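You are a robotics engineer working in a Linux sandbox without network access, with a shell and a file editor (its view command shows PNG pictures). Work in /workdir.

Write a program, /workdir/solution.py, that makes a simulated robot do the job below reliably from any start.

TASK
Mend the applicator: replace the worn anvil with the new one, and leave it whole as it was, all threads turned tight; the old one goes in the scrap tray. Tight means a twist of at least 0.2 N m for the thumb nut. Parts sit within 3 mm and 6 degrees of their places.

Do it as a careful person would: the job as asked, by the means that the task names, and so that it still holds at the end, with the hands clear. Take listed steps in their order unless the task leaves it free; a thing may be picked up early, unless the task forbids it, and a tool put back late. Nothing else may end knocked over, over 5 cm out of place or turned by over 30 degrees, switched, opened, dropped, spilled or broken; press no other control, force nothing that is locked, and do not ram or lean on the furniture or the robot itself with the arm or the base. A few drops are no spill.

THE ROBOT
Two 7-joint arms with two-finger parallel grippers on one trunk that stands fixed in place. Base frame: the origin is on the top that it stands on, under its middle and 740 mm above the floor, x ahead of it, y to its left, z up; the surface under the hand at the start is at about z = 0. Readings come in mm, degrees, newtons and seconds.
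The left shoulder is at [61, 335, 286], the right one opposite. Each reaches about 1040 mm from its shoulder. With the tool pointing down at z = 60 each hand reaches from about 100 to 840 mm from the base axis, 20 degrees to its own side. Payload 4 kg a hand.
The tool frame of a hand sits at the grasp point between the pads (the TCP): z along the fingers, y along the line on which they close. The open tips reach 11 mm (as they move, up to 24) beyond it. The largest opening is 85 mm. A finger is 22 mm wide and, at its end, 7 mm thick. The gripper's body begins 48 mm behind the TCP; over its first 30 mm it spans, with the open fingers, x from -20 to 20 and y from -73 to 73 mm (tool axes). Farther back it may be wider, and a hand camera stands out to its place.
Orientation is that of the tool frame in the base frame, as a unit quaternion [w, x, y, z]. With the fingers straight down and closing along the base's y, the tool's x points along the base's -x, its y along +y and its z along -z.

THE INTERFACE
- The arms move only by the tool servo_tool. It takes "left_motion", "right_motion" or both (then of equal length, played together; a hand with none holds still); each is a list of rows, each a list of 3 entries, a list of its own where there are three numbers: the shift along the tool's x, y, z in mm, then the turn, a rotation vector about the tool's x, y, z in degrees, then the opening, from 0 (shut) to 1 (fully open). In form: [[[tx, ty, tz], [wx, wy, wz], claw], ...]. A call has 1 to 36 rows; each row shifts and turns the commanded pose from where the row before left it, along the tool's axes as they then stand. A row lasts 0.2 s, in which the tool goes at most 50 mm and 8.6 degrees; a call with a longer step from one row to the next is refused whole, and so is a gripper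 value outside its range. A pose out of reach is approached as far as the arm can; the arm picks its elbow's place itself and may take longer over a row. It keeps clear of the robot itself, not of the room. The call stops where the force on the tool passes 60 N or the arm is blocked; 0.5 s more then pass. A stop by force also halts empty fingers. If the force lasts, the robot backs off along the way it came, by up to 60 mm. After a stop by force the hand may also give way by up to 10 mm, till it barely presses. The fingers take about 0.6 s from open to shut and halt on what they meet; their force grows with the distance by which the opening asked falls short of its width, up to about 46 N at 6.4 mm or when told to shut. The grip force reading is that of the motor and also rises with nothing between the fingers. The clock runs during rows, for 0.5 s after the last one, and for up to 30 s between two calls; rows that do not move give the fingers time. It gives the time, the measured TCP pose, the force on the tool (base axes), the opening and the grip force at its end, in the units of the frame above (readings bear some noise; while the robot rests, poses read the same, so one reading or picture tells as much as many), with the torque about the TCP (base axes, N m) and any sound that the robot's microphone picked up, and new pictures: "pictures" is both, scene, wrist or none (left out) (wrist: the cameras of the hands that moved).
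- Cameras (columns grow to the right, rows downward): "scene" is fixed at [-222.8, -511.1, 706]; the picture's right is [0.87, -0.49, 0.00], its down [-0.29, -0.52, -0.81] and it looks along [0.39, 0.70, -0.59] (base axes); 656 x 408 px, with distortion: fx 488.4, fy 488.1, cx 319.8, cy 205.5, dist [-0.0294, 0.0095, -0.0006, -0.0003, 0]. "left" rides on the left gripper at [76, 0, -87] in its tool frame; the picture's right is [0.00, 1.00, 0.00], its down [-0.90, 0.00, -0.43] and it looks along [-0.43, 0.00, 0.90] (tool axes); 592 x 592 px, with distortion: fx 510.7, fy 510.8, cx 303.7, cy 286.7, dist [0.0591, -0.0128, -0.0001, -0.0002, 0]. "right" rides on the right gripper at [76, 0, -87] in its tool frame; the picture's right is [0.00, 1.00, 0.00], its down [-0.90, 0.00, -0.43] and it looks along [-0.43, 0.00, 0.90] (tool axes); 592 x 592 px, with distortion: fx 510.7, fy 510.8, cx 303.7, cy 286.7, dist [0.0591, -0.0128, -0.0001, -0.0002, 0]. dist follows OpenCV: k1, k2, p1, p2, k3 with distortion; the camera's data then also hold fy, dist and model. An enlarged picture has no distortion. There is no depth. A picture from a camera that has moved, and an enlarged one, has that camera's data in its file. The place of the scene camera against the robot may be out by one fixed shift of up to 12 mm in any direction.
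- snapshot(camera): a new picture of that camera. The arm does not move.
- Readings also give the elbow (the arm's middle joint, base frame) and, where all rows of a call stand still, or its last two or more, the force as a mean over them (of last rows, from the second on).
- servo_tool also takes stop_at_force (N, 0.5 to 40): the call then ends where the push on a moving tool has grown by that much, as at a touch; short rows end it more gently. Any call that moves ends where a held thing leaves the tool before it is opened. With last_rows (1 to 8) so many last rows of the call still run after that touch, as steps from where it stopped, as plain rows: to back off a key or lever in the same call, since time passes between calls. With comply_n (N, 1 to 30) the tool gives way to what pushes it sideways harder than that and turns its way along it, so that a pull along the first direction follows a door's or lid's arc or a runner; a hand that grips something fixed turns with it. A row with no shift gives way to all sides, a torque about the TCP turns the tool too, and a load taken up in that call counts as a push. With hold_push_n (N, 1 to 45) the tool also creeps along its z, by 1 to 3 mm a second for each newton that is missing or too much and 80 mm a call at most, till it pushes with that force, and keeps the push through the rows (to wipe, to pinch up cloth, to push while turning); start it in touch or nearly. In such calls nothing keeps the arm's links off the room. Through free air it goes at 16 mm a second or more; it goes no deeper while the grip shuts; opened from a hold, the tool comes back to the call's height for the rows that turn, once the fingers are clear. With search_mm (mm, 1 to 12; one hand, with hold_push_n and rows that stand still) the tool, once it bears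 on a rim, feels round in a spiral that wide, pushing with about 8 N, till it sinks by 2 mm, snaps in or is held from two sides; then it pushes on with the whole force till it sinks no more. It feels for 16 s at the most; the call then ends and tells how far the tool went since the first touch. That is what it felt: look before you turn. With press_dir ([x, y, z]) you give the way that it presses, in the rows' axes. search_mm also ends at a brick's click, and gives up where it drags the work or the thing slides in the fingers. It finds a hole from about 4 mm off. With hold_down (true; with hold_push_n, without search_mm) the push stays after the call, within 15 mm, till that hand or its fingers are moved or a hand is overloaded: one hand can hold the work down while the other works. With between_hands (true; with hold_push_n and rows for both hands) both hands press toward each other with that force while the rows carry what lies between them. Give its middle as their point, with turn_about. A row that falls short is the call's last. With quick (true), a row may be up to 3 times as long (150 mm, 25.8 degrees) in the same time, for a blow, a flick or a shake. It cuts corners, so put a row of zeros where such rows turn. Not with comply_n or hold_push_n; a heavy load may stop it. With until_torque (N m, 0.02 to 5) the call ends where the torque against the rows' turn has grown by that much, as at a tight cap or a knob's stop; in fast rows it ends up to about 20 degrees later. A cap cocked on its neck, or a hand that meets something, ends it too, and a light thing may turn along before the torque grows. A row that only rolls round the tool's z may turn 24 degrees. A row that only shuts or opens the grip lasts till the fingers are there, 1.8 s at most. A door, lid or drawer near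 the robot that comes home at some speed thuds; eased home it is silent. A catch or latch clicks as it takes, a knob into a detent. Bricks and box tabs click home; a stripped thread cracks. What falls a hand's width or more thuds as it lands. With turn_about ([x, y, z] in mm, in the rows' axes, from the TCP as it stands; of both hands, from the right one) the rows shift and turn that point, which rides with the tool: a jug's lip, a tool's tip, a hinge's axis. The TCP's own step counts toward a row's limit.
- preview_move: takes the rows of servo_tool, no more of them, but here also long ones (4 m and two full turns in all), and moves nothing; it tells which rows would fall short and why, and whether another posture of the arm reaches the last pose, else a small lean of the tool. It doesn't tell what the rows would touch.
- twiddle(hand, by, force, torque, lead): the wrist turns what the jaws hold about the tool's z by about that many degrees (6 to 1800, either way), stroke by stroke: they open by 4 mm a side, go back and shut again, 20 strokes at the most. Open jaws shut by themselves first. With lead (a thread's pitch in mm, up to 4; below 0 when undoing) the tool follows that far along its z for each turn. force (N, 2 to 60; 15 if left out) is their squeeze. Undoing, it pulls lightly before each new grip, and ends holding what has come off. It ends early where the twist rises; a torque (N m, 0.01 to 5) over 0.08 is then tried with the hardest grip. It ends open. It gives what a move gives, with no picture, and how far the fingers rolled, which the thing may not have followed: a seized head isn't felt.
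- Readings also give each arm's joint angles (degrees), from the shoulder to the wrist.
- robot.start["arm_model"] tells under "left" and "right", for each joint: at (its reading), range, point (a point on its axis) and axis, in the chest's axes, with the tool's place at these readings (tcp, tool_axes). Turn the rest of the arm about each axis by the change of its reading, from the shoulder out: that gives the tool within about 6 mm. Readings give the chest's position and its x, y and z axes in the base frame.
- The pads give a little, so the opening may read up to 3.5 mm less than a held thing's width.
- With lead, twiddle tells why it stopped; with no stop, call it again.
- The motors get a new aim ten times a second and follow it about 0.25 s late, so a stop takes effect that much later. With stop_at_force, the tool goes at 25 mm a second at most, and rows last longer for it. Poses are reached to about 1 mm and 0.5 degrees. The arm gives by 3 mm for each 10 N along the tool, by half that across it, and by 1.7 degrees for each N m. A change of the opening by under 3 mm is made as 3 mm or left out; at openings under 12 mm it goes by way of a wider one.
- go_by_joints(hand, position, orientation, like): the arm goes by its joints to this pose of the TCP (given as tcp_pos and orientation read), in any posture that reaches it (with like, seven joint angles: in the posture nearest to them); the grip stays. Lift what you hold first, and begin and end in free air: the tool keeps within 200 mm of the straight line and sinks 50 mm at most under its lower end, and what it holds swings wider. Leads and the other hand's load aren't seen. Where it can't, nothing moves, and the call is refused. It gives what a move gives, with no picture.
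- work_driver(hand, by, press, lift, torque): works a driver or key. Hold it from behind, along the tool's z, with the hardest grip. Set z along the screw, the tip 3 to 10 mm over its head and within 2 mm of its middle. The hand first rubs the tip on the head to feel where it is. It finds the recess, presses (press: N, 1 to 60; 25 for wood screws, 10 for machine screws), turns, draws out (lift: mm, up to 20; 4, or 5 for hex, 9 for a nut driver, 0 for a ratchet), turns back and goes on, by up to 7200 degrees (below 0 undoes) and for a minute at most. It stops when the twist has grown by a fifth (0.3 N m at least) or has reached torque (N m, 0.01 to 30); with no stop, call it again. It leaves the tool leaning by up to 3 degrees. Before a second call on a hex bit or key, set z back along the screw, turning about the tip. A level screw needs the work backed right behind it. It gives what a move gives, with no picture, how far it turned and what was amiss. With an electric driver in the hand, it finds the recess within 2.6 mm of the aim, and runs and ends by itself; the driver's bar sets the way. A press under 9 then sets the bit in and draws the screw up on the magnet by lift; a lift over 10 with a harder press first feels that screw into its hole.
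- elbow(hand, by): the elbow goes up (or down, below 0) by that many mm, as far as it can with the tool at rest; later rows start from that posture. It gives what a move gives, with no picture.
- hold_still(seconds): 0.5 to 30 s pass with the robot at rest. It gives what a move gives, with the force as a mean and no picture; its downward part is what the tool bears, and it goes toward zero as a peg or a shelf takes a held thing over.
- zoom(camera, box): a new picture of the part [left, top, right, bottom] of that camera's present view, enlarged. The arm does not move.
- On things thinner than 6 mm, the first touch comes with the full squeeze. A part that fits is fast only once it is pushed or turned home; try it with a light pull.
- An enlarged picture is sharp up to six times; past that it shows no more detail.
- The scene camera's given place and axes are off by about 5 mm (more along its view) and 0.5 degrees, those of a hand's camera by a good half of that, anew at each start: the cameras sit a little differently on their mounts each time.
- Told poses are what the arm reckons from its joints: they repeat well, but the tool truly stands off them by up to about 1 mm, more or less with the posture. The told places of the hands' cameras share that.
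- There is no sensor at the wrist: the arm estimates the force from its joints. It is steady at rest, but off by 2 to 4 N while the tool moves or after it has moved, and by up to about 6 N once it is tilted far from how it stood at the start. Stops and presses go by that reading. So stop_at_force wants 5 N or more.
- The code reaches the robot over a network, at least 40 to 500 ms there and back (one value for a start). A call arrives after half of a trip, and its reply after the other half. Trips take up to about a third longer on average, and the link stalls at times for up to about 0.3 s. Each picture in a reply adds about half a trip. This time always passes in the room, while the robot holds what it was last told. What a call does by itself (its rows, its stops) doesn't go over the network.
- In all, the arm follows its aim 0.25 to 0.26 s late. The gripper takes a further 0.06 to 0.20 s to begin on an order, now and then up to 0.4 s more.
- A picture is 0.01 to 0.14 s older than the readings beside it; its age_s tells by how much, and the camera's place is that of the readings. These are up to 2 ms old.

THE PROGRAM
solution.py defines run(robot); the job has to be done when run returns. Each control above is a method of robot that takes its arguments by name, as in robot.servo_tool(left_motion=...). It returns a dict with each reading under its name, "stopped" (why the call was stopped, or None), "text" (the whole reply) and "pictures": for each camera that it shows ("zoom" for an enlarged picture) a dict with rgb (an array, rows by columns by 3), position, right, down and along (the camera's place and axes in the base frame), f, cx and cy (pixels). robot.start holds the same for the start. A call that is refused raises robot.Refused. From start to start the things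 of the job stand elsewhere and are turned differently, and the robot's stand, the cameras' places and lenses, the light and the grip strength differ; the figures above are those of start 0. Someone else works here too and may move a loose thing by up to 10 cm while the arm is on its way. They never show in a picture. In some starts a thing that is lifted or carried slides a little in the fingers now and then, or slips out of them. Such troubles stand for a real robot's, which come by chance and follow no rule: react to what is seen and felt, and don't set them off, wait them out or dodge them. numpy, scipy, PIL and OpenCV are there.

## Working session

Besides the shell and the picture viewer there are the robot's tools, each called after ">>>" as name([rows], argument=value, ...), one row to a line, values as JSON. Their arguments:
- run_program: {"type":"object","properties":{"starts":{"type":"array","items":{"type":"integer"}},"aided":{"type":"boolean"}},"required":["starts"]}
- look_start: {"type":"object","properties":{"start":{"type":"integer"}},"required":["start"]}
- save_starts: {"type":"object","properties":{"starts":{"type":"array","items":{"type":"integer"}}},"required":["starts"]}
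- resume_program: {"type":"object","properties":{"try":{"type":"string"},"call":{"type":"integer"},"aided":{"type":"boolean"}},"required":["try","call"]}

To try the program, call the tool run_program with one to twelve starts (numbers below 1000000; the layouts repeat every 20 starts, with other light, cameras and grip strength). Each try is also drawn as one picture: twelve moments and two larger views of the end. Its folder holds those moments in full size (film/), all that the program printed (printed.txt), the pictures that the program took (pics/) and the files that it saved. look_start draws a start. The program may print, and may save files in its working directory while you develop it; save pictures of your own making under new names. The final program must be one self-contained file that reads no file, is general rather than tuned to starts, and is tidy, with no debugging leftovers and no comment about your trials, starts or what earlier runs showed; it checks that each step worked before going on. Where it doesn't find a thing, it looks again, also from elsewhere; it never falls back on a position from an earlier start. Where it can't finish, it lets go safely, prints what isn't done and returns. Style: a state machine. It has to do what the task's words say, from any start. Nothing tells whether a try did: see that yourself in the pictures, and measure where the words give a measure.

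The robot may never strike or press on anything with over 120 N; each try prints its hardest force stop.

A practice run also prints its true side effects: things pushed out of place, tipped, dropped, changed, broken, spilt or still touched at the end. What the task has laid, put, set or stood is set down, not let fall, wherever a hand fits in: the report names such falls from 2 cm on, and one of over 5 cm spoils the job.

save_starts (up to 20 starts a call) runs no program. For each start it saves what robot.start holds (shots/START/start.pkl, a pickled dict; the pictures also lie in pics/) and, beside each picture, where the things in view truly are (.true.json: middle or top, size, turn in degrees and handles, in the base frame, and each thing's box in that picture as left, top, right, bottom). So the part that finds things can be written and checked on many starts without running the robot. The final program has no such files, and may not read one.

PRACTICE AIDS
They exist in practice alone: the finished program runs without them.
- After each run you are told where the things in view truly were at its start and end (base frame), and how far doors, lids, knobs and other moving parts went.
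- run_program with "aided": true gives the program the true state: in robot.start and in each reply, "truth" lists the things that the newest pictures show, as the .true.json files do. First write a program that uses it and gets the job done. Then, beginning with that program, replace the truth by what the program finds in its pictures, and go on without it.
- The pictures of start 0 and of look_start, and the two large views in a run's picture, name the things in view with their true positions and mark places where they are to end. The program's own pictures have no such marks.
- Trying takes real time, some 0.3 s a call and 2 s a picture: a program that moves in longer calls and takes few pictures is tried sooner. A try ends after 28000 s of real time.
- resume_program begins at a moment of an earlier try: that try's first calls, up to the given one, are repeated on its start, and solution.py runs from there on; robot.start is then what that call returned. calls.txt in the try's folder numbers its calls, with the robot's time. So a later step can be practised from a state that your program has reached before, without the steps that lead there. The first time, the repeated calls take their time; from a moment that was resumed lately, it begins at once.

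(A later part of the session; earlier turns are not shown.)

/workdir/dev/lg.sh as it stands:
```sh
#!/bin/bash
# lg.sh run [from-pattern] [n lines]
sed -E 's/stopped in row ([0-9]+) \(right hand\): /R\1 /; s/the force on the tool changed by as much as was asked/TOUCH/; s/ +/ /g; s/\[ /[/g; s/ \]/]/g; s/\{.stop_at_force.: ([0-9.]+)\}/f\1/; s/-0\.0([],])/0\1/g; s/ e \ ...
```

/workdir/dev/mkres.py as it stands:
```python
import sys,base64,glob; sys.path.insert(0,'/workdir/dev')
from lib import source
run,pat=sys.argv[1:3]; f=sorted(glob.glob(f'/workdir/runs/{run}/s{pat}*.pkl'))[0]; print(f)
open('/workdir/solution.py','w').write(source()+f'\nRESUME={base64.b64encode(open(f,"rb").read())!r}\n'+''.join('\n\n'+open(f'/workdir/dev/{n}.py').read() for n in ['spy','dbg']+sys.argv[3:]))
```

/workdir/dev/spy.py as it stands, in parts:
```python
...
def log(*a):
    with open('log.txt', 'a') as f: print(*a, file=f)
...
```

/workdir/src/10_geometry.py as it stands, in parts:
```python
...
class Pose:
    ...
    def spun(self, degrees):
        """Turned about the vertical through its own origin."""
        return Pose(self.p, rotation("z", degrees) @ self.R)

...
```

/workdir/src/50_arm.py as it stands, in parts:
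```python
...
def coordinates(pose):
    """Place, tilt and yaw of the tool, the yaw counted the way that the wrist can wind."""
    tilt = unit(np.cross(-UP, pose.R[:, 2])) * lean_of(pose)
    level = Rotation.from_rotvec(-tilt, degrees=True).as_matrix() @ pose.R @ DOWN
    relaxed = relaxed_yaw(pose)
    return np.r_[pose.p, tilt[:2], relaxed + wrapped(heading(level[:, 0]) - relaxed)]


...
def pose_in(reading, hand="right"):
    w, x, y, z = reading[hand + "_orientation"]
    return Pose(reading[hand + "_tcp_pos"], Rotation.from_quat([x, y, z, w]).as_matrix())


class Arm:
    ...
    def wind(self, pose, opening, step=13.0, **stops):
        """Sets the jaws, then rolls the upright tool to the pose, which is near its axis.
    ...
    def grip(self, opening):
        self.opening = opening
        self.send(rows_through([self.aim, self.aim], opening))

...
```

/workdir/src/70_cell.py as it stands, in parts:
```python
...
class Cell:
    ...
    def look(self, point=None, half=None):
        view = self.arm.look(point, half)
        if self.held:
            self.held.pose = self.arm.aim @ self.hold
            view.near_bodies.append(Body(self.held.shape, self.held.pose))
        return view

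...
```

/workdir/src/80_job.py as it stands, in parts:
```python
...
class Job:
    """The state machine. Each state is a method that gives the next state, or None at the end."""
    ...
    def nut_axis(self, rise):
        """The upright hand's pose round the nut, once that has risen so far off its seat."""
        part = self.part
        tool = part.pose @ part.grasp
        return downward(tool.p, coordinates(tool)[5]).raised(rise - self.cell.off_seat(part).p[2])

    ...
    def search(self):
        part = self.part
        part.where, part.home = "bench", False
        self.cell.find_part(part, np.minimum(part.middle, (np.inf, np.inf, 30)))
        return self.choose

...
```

>>> resume_program(try="016_start55", call=83, aided=true)

```text
start 55: the program ran to its end; ended at 220 s after 80 calls; force stops 0; side effects: none; picture: runs/018_start55/film.png
truly, at the start (base frame, mm): new anvil middle [49.0, 161.0, 22.0], turned -81.0 degrees; anvil keeper middle [168.0, 150.0, 45.0], turned -90.0 degrees; terminal guide middle [168.0, 150.0, 54.0], turned -90.0 degrees; applicator ram middle [197.0, 150.0, 92.0], turned -90.0 degrees; thumb nut middle [168.0, 204.0, 68.0], turned -90.0 degrees; thumb nut middle [168.0, 96.0, 68.0], turned -90.0 degrees; worn anvil middle [168.0, 150.0, 50.0], turned -90.0 degrees; scrap tray top [170.0, -170.0, 6.0], turned -90.0 degrees; leaflet middle [427.0, 152.0, 133.0], turned -89.0 degrees; applicator frame middle [190.0, 150.0, 53.0], turned -90.0 degrees; scrap tray middle [170.0, -170.0, 20.0], turned -90.0 degrees
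truly, at the end (base frame, mm): new anvil middle [49.0, 161.0, 22.0], turned -81.0 degrees; anvil keeper middle [168.0, 150.0, 45.0], turned -90.0 degrees; terminal guide middle [168.0, 150.0, 54.0], turned -90.0 degrees; thumb nut middle [168.0, 204.0, 68.0], turned -90.0 degrees; thumb nut middle [168.0, 96.0, 68.0], turned -112.0 degrees; worn anvil middle [168.0, 150.0, 50.0], turned -90.0 degrees; scrap tray top [170.0, -170.0, 6.0], turned -90.0 degrees; applicator frame middle [190.0, 150.0, 53.0], turned -90.0 degrees; leaflet middle [427.0, 152.0, 133.0], turned -89.0 degrees; scrap tray middle [170.0, -170.0, 20.0], turned -90.0 degrees
open 0.04
grip -0.15 0.0
undo -147:-0.20 -144:+0.07 -141:+0.03[8] -138:+0.00 -135:-0.10 -132:-0.13[17] -129:-0.14 -126:-0.07 -123:-0.02[26] -120:-0.10 -117:-0.09 -114:-0.07[35]
undo -99:+0.07 -84:+0.13[65] -69:+0.00 -54:-0.14[95]
light on -66:-0.12 -78:-0.15[71] -90:-0.02 -102:-0.03[47] -114:-0.09 -126:+0.03[23] -138:-0.03 -150:+0.00[0] -162:+0.06 -174:+0.11[-5] -186:+0.00 -198:-0.02[-5]
open -0.04 -5.0
open -0.08
grip 0.07 -5.0
hard on -54:+0.20 -60:+0.15[-9] -65:+0.10 -70:+0.20[-10] -74:+0.21 -80:+0.43[-17] -84:+0.21 -90:-0.16[-18] -95:+0.33 -100:-0.06[-18] -105:+0.21 -110:+0.37[-20] -115:+0.14 -120:-0.12[-21] -125:+0.33 -130:+0.14[-21] -135:+0.24 -140:+0.21[-21] -145:+0.31 -149:+0.31[-22]
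open -0.15 -22.0
```

```bash
cd /workdir && grep TEXT runs/018_start55/log.txt | sort | uniq -c; cat > dev/x_torque.py <<'E'
def experiment(job):
    arm, cell, part = job.arm, job.cell, job.part
    axis = job.nut_axis(0)
    def truth():
        cell.look(arm.aim.p, 30)
        t = min((t for t in job.robot.truth if t['name'] == 'thumb nut'), key=lambda t: np.linalg.norm(np.array(t['centre'][:2]) - axis.p[:2]))
        return (t['yaw'] + 270) % 360 - 180
    def tw(**kw):
        t0 = arm.reading['time']; y0 = coordinates(pose_in(arm.reading))[5]
        r = arm.reading = job.robot.twiddle(hand='right', **kw); arm.aim = pose_in(r)
        print(kw, f'{r["time"] - t0:.0f}s yaw {y0:.0f}>{coordinates(arm.aim)[5]:.0f} z{arm.aim.p[2]:.1f} w', arm.width, 'stopped:', r['stopped'], [l for l in r['text'].split('\n') if not l.startswith(('stopped', 'left_', 'right_', 'time', 'chest', 'right joints', 'left joints', 'truth'))], 'nut', truth())
    def loosen(by):
        arm.wind(axis.spun(0), 33); arm.wind(axis.spun(by), 0); arm.grip(33); arm.wind(axis.spun(40), 33)
    loosen(20); print('nut', truth())
    for T in (0.1, 0.2, 0.25, 0.3, 0.4, 0.6):
        arm.wind(axis.spun(40), 33); tw(by=40, force=15, torque=T, lead=1.25)
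    loosen(70); print('nut', truth())
    for T in (0.3, 0.3, 0.3):
        arm.wind(axis.spun(40), 33); tw(by=30, force=46, torque=T, lead=1.25)
    for T in (0.2, 0.3, 0.4):
        loosen(50); n = truth(); arm.grip(0); b = arm.twist
        r = arm.wind(axis.spun(-60), 0, step=2, until_torque=T); print('until', T, 'from', n, r, b, arm.twist, 'nut', truth()); arm.grip(33)
Job.unscrew = experiment
E
python dev/mkres.py 016_start55 0083_unscrew x_torque
```

```text
/workdir/runs/016_start55/s0083_unscrew.pkl
```

>>> resume_program(try="016_start55", call=83, aided=true)

```text
start 55: the program ran to its end; ended at 324 s after 66 calls; force stops 0; side effects: none; picture: runs/019_start55/film.png
truly, at the start (base frame, mm): new anvil middle [49.0, 161.0, 22.0], turned -81.0 degrees; anvil keeper middle [168.0, 150.0, 45.0], turned -90.0 degrees; terminal guide middle [168.0, 150.0, 54.0], turned -90.0 degrees; applicator ram middle [197.0, 150.0, 92.0], turned -90.0 degrees; thumb nut middle [168.0, 204.0, 68.0], turned -90.0 degrees; thumb nut middle [168.0, 96.0, 68.0], turned -90.0 degrees; worn anvil middle [168.0, 150.0, 50.0], turned -90.0 degrees; scrap tray top [170.0, -170.0, 6.0], turned -90.0 degrees; leaflet middle [427.0, 152.0, 133.0], turned -89.0 degrees; applicator frame middle [190.0, 150.0, 53.0], turned -90.0 degrees; scrap tray middle [170.0, -170.0, 20.0], turned -90.0 degrees
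truly, at the end (base frame, mm): new anvil middle [49.0, 161.0, 22.0], turned -81.0 degrees; anvil keeper middle [168.0, 150.0, 45.0], turned -90.0 degrees; terminal guide middle [168.0, 150.0, 54.0], turned -90.0 degrees; thumb nut middle [168.0, 204.0, 68.0], turned -90.0 degrees; thumb nut middle [168.0, 96.0, 69.0], turned -75.0 degrees; worn anvil middle [168.0, 150.0, 50.0], turned -90.0 degrees; scrap tray top [170.0, -170.0, 6.0], turned -90.0 degrees; applicator frame middle [190.0, 150.0, 53.0], turned -90.0 degrees; leaflet middle [427.0, 152.0, 133.0], turned -89.0 degrees; scrap tray middle [170.0, -170.0, 20.0], turned -90.0 degrees
nut 20.0
{'by': 40, 'force': 15, 'torque': 0.1, 'lead': 1.25} 12s yaw -110>-123 z92.6 w 38.4 stopped: the twist at the wrist rose to the torque asked for ['fingers rolled: 12.0', 'strokes: 2'] nut 5.0
{'by': 40, 'force': 15, 'torque': 0.2, 'lead': 1.25} 12s yaw -110>-111 z92.2 w 38.4 stopped: the twist at the wrist rose to the torque asked for ['fingers rolled: 2.0', 'strokes: 2'] nut 4.0
{'by': 40, 'force': 15, 'torque': 0.25, 'lead': 1.25} 14s yaw -110>-141 z92.1 w 38.4 stopped: the twist at the wrist rose to the torque asked for ['fingers rolled: 26.0', 'strokes: 2'] nut -17.0
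{'by': 40, 'force': 15, 'torque': 0.3, 'lead': 1.25} 12s yaw -110>-111 z92.5 w 38.4 stopped: the twist at the wrist rose to the torque asked for ['fingers rolled: 1.0', 'strokes: 2'] nut -9.0
{'by': 40, 'force': 15, 'torque': 0.4, 'lead': 1.25} 14s yaw -110>-122 z92.4 w 38.4 stopped: the twist at the wrist rose to the torque asked for ['fingers rolled: 27.0', 'strokes: 2'] nut -19.0
{'by': 40, 'force': 15, 'torque': 0.6, 'lead': 1.25} 6s yaw -110>-150 z92.2 w 38.4 stopped: None ['fingers rolled: 40.0', 'strokes: 1'] nut -20.0
nut 40.0
{'by': 30, 'force': 46, 'torque': 0.3, 'lead': 1.25} 6s yaw -110>-140 z92.5 w 38.4 stopped: None ['fingers rolled: 30.0', 'strokes: 1'] nut 10.0
{'by': 30, 'force': 46, 'torque': 0.3, 'lead': 1.25} 13s yaw -110>-127 z91.6 w 38.4 stopped: the twist at the wrist rose to the torque asked for ['fingers rolled: 11.0', 'strokes: 2'] nut -6.0
{'by': 30, 'force': 46, 'torque': 0.3, 'lead': 1.25} 12s yaw -110>-119 z92.8 w 38.4 stopped: the twist at the wrist rose to the torque asked for ['fingers rolled: 2.0', 'strokes: 2'] nut -15.0
until 0.2 from 35.0 (np.float64(75.63915890776971), True) -0.18 -0.23 nut -18.0
until 0.3 from 22.0 (np.float64(100.32402518995924), False) -0.14 0.27 nut -20.0
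until 0.4 from 20.0 (np.float64(4.295555836038162), True) -0.14 -0.22 nut 15.0
```

```bash
cd /workdir && W=160 dev/lg.sh 016_start47 "SETBACK tighten" 50 | sed "s/ j \[[^]]*\]//" | tail -45 | grep -v "TEXT\|TRUE" | head -36;  W=160 dev/lg.sh 016_start55 "== search" 28 | sed "s/ j \[[^]]*\]//" | grep -v servo
```

```text
 #576 t972 servo1 [69.8 204.8 136.9 -0.4 0.1 -166.1] F [-0.5 0.2 -0.1] Tz 0.05 w 85.2 0.1 
== search far nut -> seat (call 576, real 3039)
 fit NUT sup 0.00 moved [0.0, 0.0, 0.0] [0, 0.0, 0.0] -> [68.8 204.7 59.] yaw -0.19 tilt [-0.1 0.]
 fit NUT sup 0.00 moved [0.0, 0.0, 0.0] [0, 0.0, 0.0] -> [68.8 204.7 66.] yaw -0.19 tilt [-0.1 0.]
!! SETBACK search the far nut is not to be found
== recover far nut -> seat (call 576, real 3042)
 #577 t976 servo1 [69.8 204.8 136.8 -0.4 0.1 -166.1] F [-0.5 0.1 -0.2] Tz 0.06 w 33.5 0.0 
 #578 t978 servo9 f15 [69.7 204.3 181.8 -0.2 0.1 -166.1] F [-1.1 1.5 -1.3] Tz 0.00 w 33.5 0.1 
 #579 t980 servo1 [69.7 204.4 181.6 -0.2 0.1 -166.1] F [-1.2 1.6 -1.3] Tz -0.01 w 85.2 0.1 
== search far nut -> seat (call 579, real 3054)
 fit NUT sup 0.00 moved [0.0, 0.0, 0.0] [0, 0.0, 0.0] -> [68.8 204.7 59.] yaw -0.19 tilt [-0.1 0.]
 fit NUT sup 0.00 moved [0.0, 0.0, 0.0] [0, 0.0, 0.0] -> [68.8 204.7 66.] yaw -0.19 tilt [-0.1 0.]
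!! SETBACK search the far nut is not to be found
== recover far nut -> seat (call 579, real 3058)
 #580 t984 servo1 [69.7 204.3 181.5 -0.2 0.1 -166.1] F [-1.1 1.5 -1.3] Tz -0.01 w 32.9 0.1 
 #581 t986 servo9 f15 [70.2 204.9 226.8 -0.2 0.1 -166.1] F [-0.1 0.2 -1.1] Tz 0.02 w 32.9 0.1 
 #582 t987 servo1 [70.2 205. 226.7 -0.2 0.1 -166.1] F [-0.1 0.3 -1.1] Tz 0.02 w 85.2 0.0 
== search far nut -> seat (call 582, real 3070)
 fit NUT sup 0.00 moved [0.0, 0.0, 0.0] [0, 0.0, 0.0] -> [68.8 204.7 59.] yaw -0.19 tilt [-0.1 0.]
 fit NUT sup 0.00 moved [0.0, 0.0, 0.0] [0, 0.0, 0.0] -> [68.8 204.7 66.] yaw -0.19 tilt [-0.1 0.]
!! SETBACK search the far nut is not to be found
== recover far nut -> seat (call 582, real 3073)
 #583 t992 servo1 [70.2 204.9 226.6 -0.2 0.1 -166.1] F [-0.2 0.2 -1.2] Tz 0.03 w 33.5 0.0 
 #584 t993 servo1 [70.2 204.9 226.6 -0.2 0.1 -166.1] F [-0.1 0.3 -1.2] Tz 0.02 w 85.2 0.0 
== search far nut -> seat (call 584, real 3081)
 fit NUT sup 0.00 moved [0.0, 0.0, 0.0] [0, 0.0, 0.0] -> [68.8 204.7 59.] yaw -0.19 tilt [-0.1 0.]
 fit NUT sup 0.00 moved [0.0, 0.0, 0.0] [0, 0.0, 0.0] -> [68.8 204.7 66.] yaw -0.19 tilt [-0.1 0.]
!! SETBACK search the far nut is not to be found
== recover far nut -> seat (call 584, real 3084)
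 #585 t996 servo1 [70.2 204.9 226.6 -0.2 0.1 -166.1] F [-0.2 0.2 -1.2] Tz 0.03 w 32.5 0.2 
 #586 t998 servo1 [70.2 204.9 226.5 -0.2 0.1 -166.1] F [-0.2 0.3 -1.2] Tz 0.03 w 84.9 0.0 
== search far nut -> seat (call 586, real 3091)
 fit NUT sup 0.00 moved [0.0, 0.0, 0.0] [0, 0.0, 0.0] -> [68.8 204.7 59.] yaw -0.19 tilt [-0.1 0.]
 fit NUT sup 0.00 moved [0.0, 0.0, 0.0] [0, 0.0, 0.0] -> [68.8 204.7 66.] yaw -0.19 tilt [-0.1 0.]
!! SETBACK search the far nut is not to be found
== recover far nut -> seat (call 586, real 3094)
== search far nut -> bench (call 166, real 1236)
 TRUE [168.0, 204.0, 68.0] 0.0 0 mine [168.5 210.7 179.4]
 #169 t384 elbow0 {'by': 300} [120.4 205.3 242.2 -0.2 0.1 -1.7] F [0.3 0.6 1.6] Tz -0.16 w 84.7 0.1 
 TEXT right hand out of reach, approached as far as the arm can: row 1
 #170 zoom [202, 188, 399, 385]
 #173 zoom [202, 188, 399, 385]
 #176 zoom [202, 188, 399, 385]
 fit NUT sup 0.65 moved [0.13, -0.58, 6.95] [-0.27, -0.02, 0.0] -> [168.3 204.1 66.] yaw -0.03 tilt [-0. 0.3]
 agree 0.98
 fit NUT sup 0.65 moved [0.13, -0.58, -0.05] [-0.24, -0.02, 0.0] -> [168.3 204.1 66.] yaw -0.03 tilt [-0. 0.3]
 agree 0.98
 fit NUT sup 0.65 moved [-0.68, 0.24, -0.4] [-0.29, -0.04, 0.04] -> [168.3 204.1 66.] yaw 0.04 tilt [-0. 0.3]
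 fit NUT sup 0.65 moved [-0.67, -1.38, -0.39] [-17.33, 10.3, -2.64] -> [168.3 204.1 66.] yaw -122.63 tilt [-0.1 0.2]
 fit NUT sup 0.65 moved [0.95, -1.38, -0.4] [-17.44, -10.07, 0.54] -> [168.3 204.1 66.] yaw -59.48 tilt [0. 0.2]
 fit NUT sup 0.65 moved [-0.68, -1.38, -0.39] [-20.22, -0.21, 0.89] -> [168.3 204.1 66.] yaw -89.09 tilt [-0.1 0.2]
 fit NUT sup 0.32 moved [-0.7, 0.47, -0.8] [-2.15, 0.63, -0.38] -> [168.1 193.5 70.4] yaw 90.23 tilt [0.7 40.6]
 fit NUT sup 0.65 moved [-0.68, 1.86, -0.4] [19.0, 5.06, -0.2] -> [168.3 204.1 66.] yaw 104.80 tilt [-0.1 0.3]
 fit NUT sup 0.33 moved [-0.3, -0.3, -0.35] [-1.36, -2.96, -1.26] -> [175.7 196.5 71.] yaw 132.56 tilt [-29.1 29.2]
 fit NUT sup 0.65 moved [-0.68, -1.39, -2.03] [-9.62, 17.58, -3.94] -> [168.3 204.1 66.] yaw -153.94 tilt [-0.1 0.2]
 agree 0.98
 fit NUT sup 0.65 moved [0.94, -1.38, -0.4] [-9.88, -17.43, 1.34] -> [168.3 204.2 66.] yaw -28.66 tilt [0. 0.1]
 fit NUT sup 0.65 moved [0.95, 1.87, -0.4] [19.12, -5.0, 0.93] -> [168.3 204.1 66.] yaw 75.93 tilt [0. 0.2]
 agree 0.98
== choose far nut -> bench (call 176, real 1274)
 TRUE [168.0, 203.0, 76.0] -45.0 0 mine [168.3 204.2 76.7]
```

```bash
cd /workdir && python - <<'E'
import re,glob,collections,numpy as np
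D=collections.defaultdict(list); el=[]
for f in glob.glob('runs/016_*/log.txt'):
    st=None
    for l in open(f):
        if l.startswith('=='): st=' '.join(l.split()[1:]).split(' (')[0]
        m=re.search(r"stop_at_force': (\d+)\}.*F \[([^\]]*)\]",l)
        if m and st.split()[0] in('lift','insert','set_down','take'): D[st].append(round(float(m.group(2).split()[2]))) ; 
        if m and 'touch' in l.lower() or m and 'stopped' in l: D[st+' stops'].append(f[14:16])
        m=re.search(r" e \[([^\]]*)\]",l)
        if m and st and 'prepare' not in st: el.append((*map(int,m.group(1).split()),f[14:16],st))
for k in sorted(D):
    if k.split()[0] in('lift','insert'): print(k,D[k])
el=[e for e in el if e[1]<-360]
print(sorted(set((e[0]//20*20,e[1]//10*10,e[4].split()[0]) for e in el),key=lambda e:e[1])[:40])
E
dev/lg.sh 016_start55 "== insert ram" 32 | sed "s/ j \[[^]]*\]//"
```

```text
insert far nut -> seat [6, 0, 7]
insert far nut -> seat stops ['47']
insert guide -> seat [4, 9]
insert keeper -> seat [6, 4]
insert near nut -> seat [8]
insert new anvil -> seat [9, 5]
insert ram -> seat [-3]
lift far nut -> bench [-1, -22, -24, 0, -22, 0, -24, -2, -1, -1]
lift far nut -> bench stops ['42']
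lift far nut -> seat [0, -2]
lift guide -> bench [-2, -1, -3, -4, -2, -5]
lift guide -> seat [-1, -3]
lift keeper -> bench [-2, -3, -3, -3, -4, -3]
lift keeper -> seat [-3, -3]
lift near nut -> bench [-1, -1, 1, 0, -28, -1, -2, -2]
lift near nut -> seat [0]
lift new anvil -> seat [-1, -2]
lift ram -> bench [-5, -6, -4, -5, -5, -5, -5]
lift ram -> seat [-3]
lift worn anvil -> tray [0, 0, 0, -2, 1, -2]
lift worn anvil -> tray stops ['47']
[(-40, -480, 'recover'), (-40, -470, 'search'), (-40, -470, 'recover'), (-20, -450, 'search'), (-20, -450, 'recover'), (60, -440, 'search'), (20, -440, 'search'), (40, -440, 'search'), (40, -430, 'search'), (80, -430, 'search'), (60, -430, 'search'), (60, -430, 'survey'), (120, -430, 'search'), (60, -420, 'search'), (60, -420, 'survey'), (120, -420, 'search'), (-40, -420, 'search'), (100, -420, 'search'), (80, -420, 'search'), (40, -420, 'search'), (140, -410, 'search'), (80, -410, 'search'), (40, -410, 'search'), (-20, -410, 'search'), (60, -410, 'search'), (20, -400, 'survey'), (40, -400, 'search'), (60, -400, 'search'), (40, -390, 'search'), (40, -390, 'survey'), (80, -390, 'search'), (60, -390, 'search'), (40, -380, 'search'), (40, -380, 'survey'), (40, -370, 'search'), (40, -370, 'survey'), (-20, -370, 'search'), (20, -370, 'survey'), (-80, -370, 'search')]
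== insert ram -> seat (call 496, real 2934)
 TRUE [356.0, -168.0, 71.0] -31.0 32 mine [355.6 -168.1 70.9]
 #497 zoom [0, 0, 591, 591]
 fit RAM sup 0.62 moved [-0.11, -0.08, 0.28] [-0.18, 0.06, -0.05] -> [218.9 149.1 113.] yaw 0.42 tilt [-0.5 0.1]
 fit RAM sup 0.62 moved [-0.14, -0.08, 0.35] [-0.23, 0.08, -0.08] -> [218.9 149.1 112.9] yaw 0.45 tilt [-0.5 0.1]
 fit ? sup 0.59 moved [-0.2, -0.03, 0.44] [0.04, 0.01, -0.07] -> [190. 150.6 1.1] yaw -0.00 tilt [0. -0.]
 #498 t997 servo2 [205.6 152.4 202.2 -0.1 0.2 -90.8] F [-0.4 0.5 -3.2] Tz -0.03 w 18.0 43.8 
 #499 zoom [0, 0, 591, 591]
 fit RAM sup 0.59 moved [-0.08, -0.05, 0.16] [-0.07, 0.03, -0.04] -> [217.9 151.3 103.1] yaw -0.07 tilt [-0.1 -0.2]
 fit RAM sup 0.59 moved [-0.1, -0.06, 0.21] [-0.09, 0.04, -0.06] -> [217.9 151.3 103.1] yaw -0.05 tilt [-0.1 -0.2]
 fit ? sup 0.59 moved [-0.14, 0.12, 0.69] [0.05, 0.03, -0.15] -> [190.1 150.8 1.3] yaw -0.08 tilt [0. -0.]
 #500 t1000 servo2 [206.6 151.8 202.9 -0.2 1. -90.9] F [0.6 -0.2 -3.8] Tz -0.13 w 18.0 43.9 
 #501 zoom [0, 0, 591, 591]
 fit RAM sup 0.60 moved [0.03, 0.02, -0.05] [0.0, -0.01, -0.03] -> [217.7 150.2 103.7] yaw -0.02 tilt [0.6 -0.]
 fit RAM sup 0.60 moved [0.04, 0.02, -0.08] [-0.01, -0.02, -0.04] -> [217.7 150.2 103.7] yaw -0.01 tilt [0.6 -0.]
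 fit ? sup 0.61 moved [-0.15, -0.26, 0.63] [0.04, 0.03, -0.09] -> [190.1 150.4 1.3] yaw -0.02 tilt [0. -0.]
 #502 t1002 servo2 [205.7 152.1 202.7 0. 0.3 -90.8] F [0.9 -0.2 -3.5] Tz -0.01 w 18.0 44.3 
 #503 t1005 servo12 f12 [205.7 151.2 144.5 0. 0.2 -90.8] F [0.1 0.6 -2.8] Tz 0.11 w 18.0 43.9 
== release ram -> seat (call 503, real 2963)
 TRUE [197.0, 150.0, 151.0] 0.0 1 mine [197.2 150.2 149.9]
 #504 t1006 servo1 [205.7 151.7 144.2 0. 0.2 -90.8] F [-0.1 0.9 1.] Tz 0.02 w 38.4 0.0 
 #505 t1008 servo4 [205.5 151.5 189.4 0. 0.2 -90.8] F [0.3 1.6 0.6] Tz -0.20 w 38.4 0.1 
 #506 zoom [17, 6, 539, 527]
 fit ? sup 0.60 moved [-0.24, -0.09, 0.01] [-0.01, -0.03, -0.04] -> [190. 150.5 0.7] yaw 0.03 tilt [-0. 0.]
 fit RAM sup 0.57 moved [-0.17, 0.05, -0.35] [0.01, 0.01, -0.22] -> [217.8 150.5 46.3] yaw -0.19 tilt [-0. 0.]
 agree 0.93
 fit RAM sup 0.54 moved [0.3, -0.62, -1.88] [-0.03, -0.69, 0.11] -> [218.9 150. 45.1] yaw 0.14 tilt [-0.7 0.]
== choose ram -> seat (call 506, real 2972)
 TRUE [197.0, 150.0, 92.0] 0.0 0 mine [196.8 150.6 92.3]
== finish ram -> seat (call 506, real 2972)
 TRUE [197.0, 150.0, 92.0] 0.0 0 mine [196.8 150.6 92.3]
 #508 t1012 servo9 [209.3 50.3 340.7 -0.4 -0.1 -90.3] F [0.9 -0.5 1.4] Tz -0.05 w 38.4 0.1 
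```

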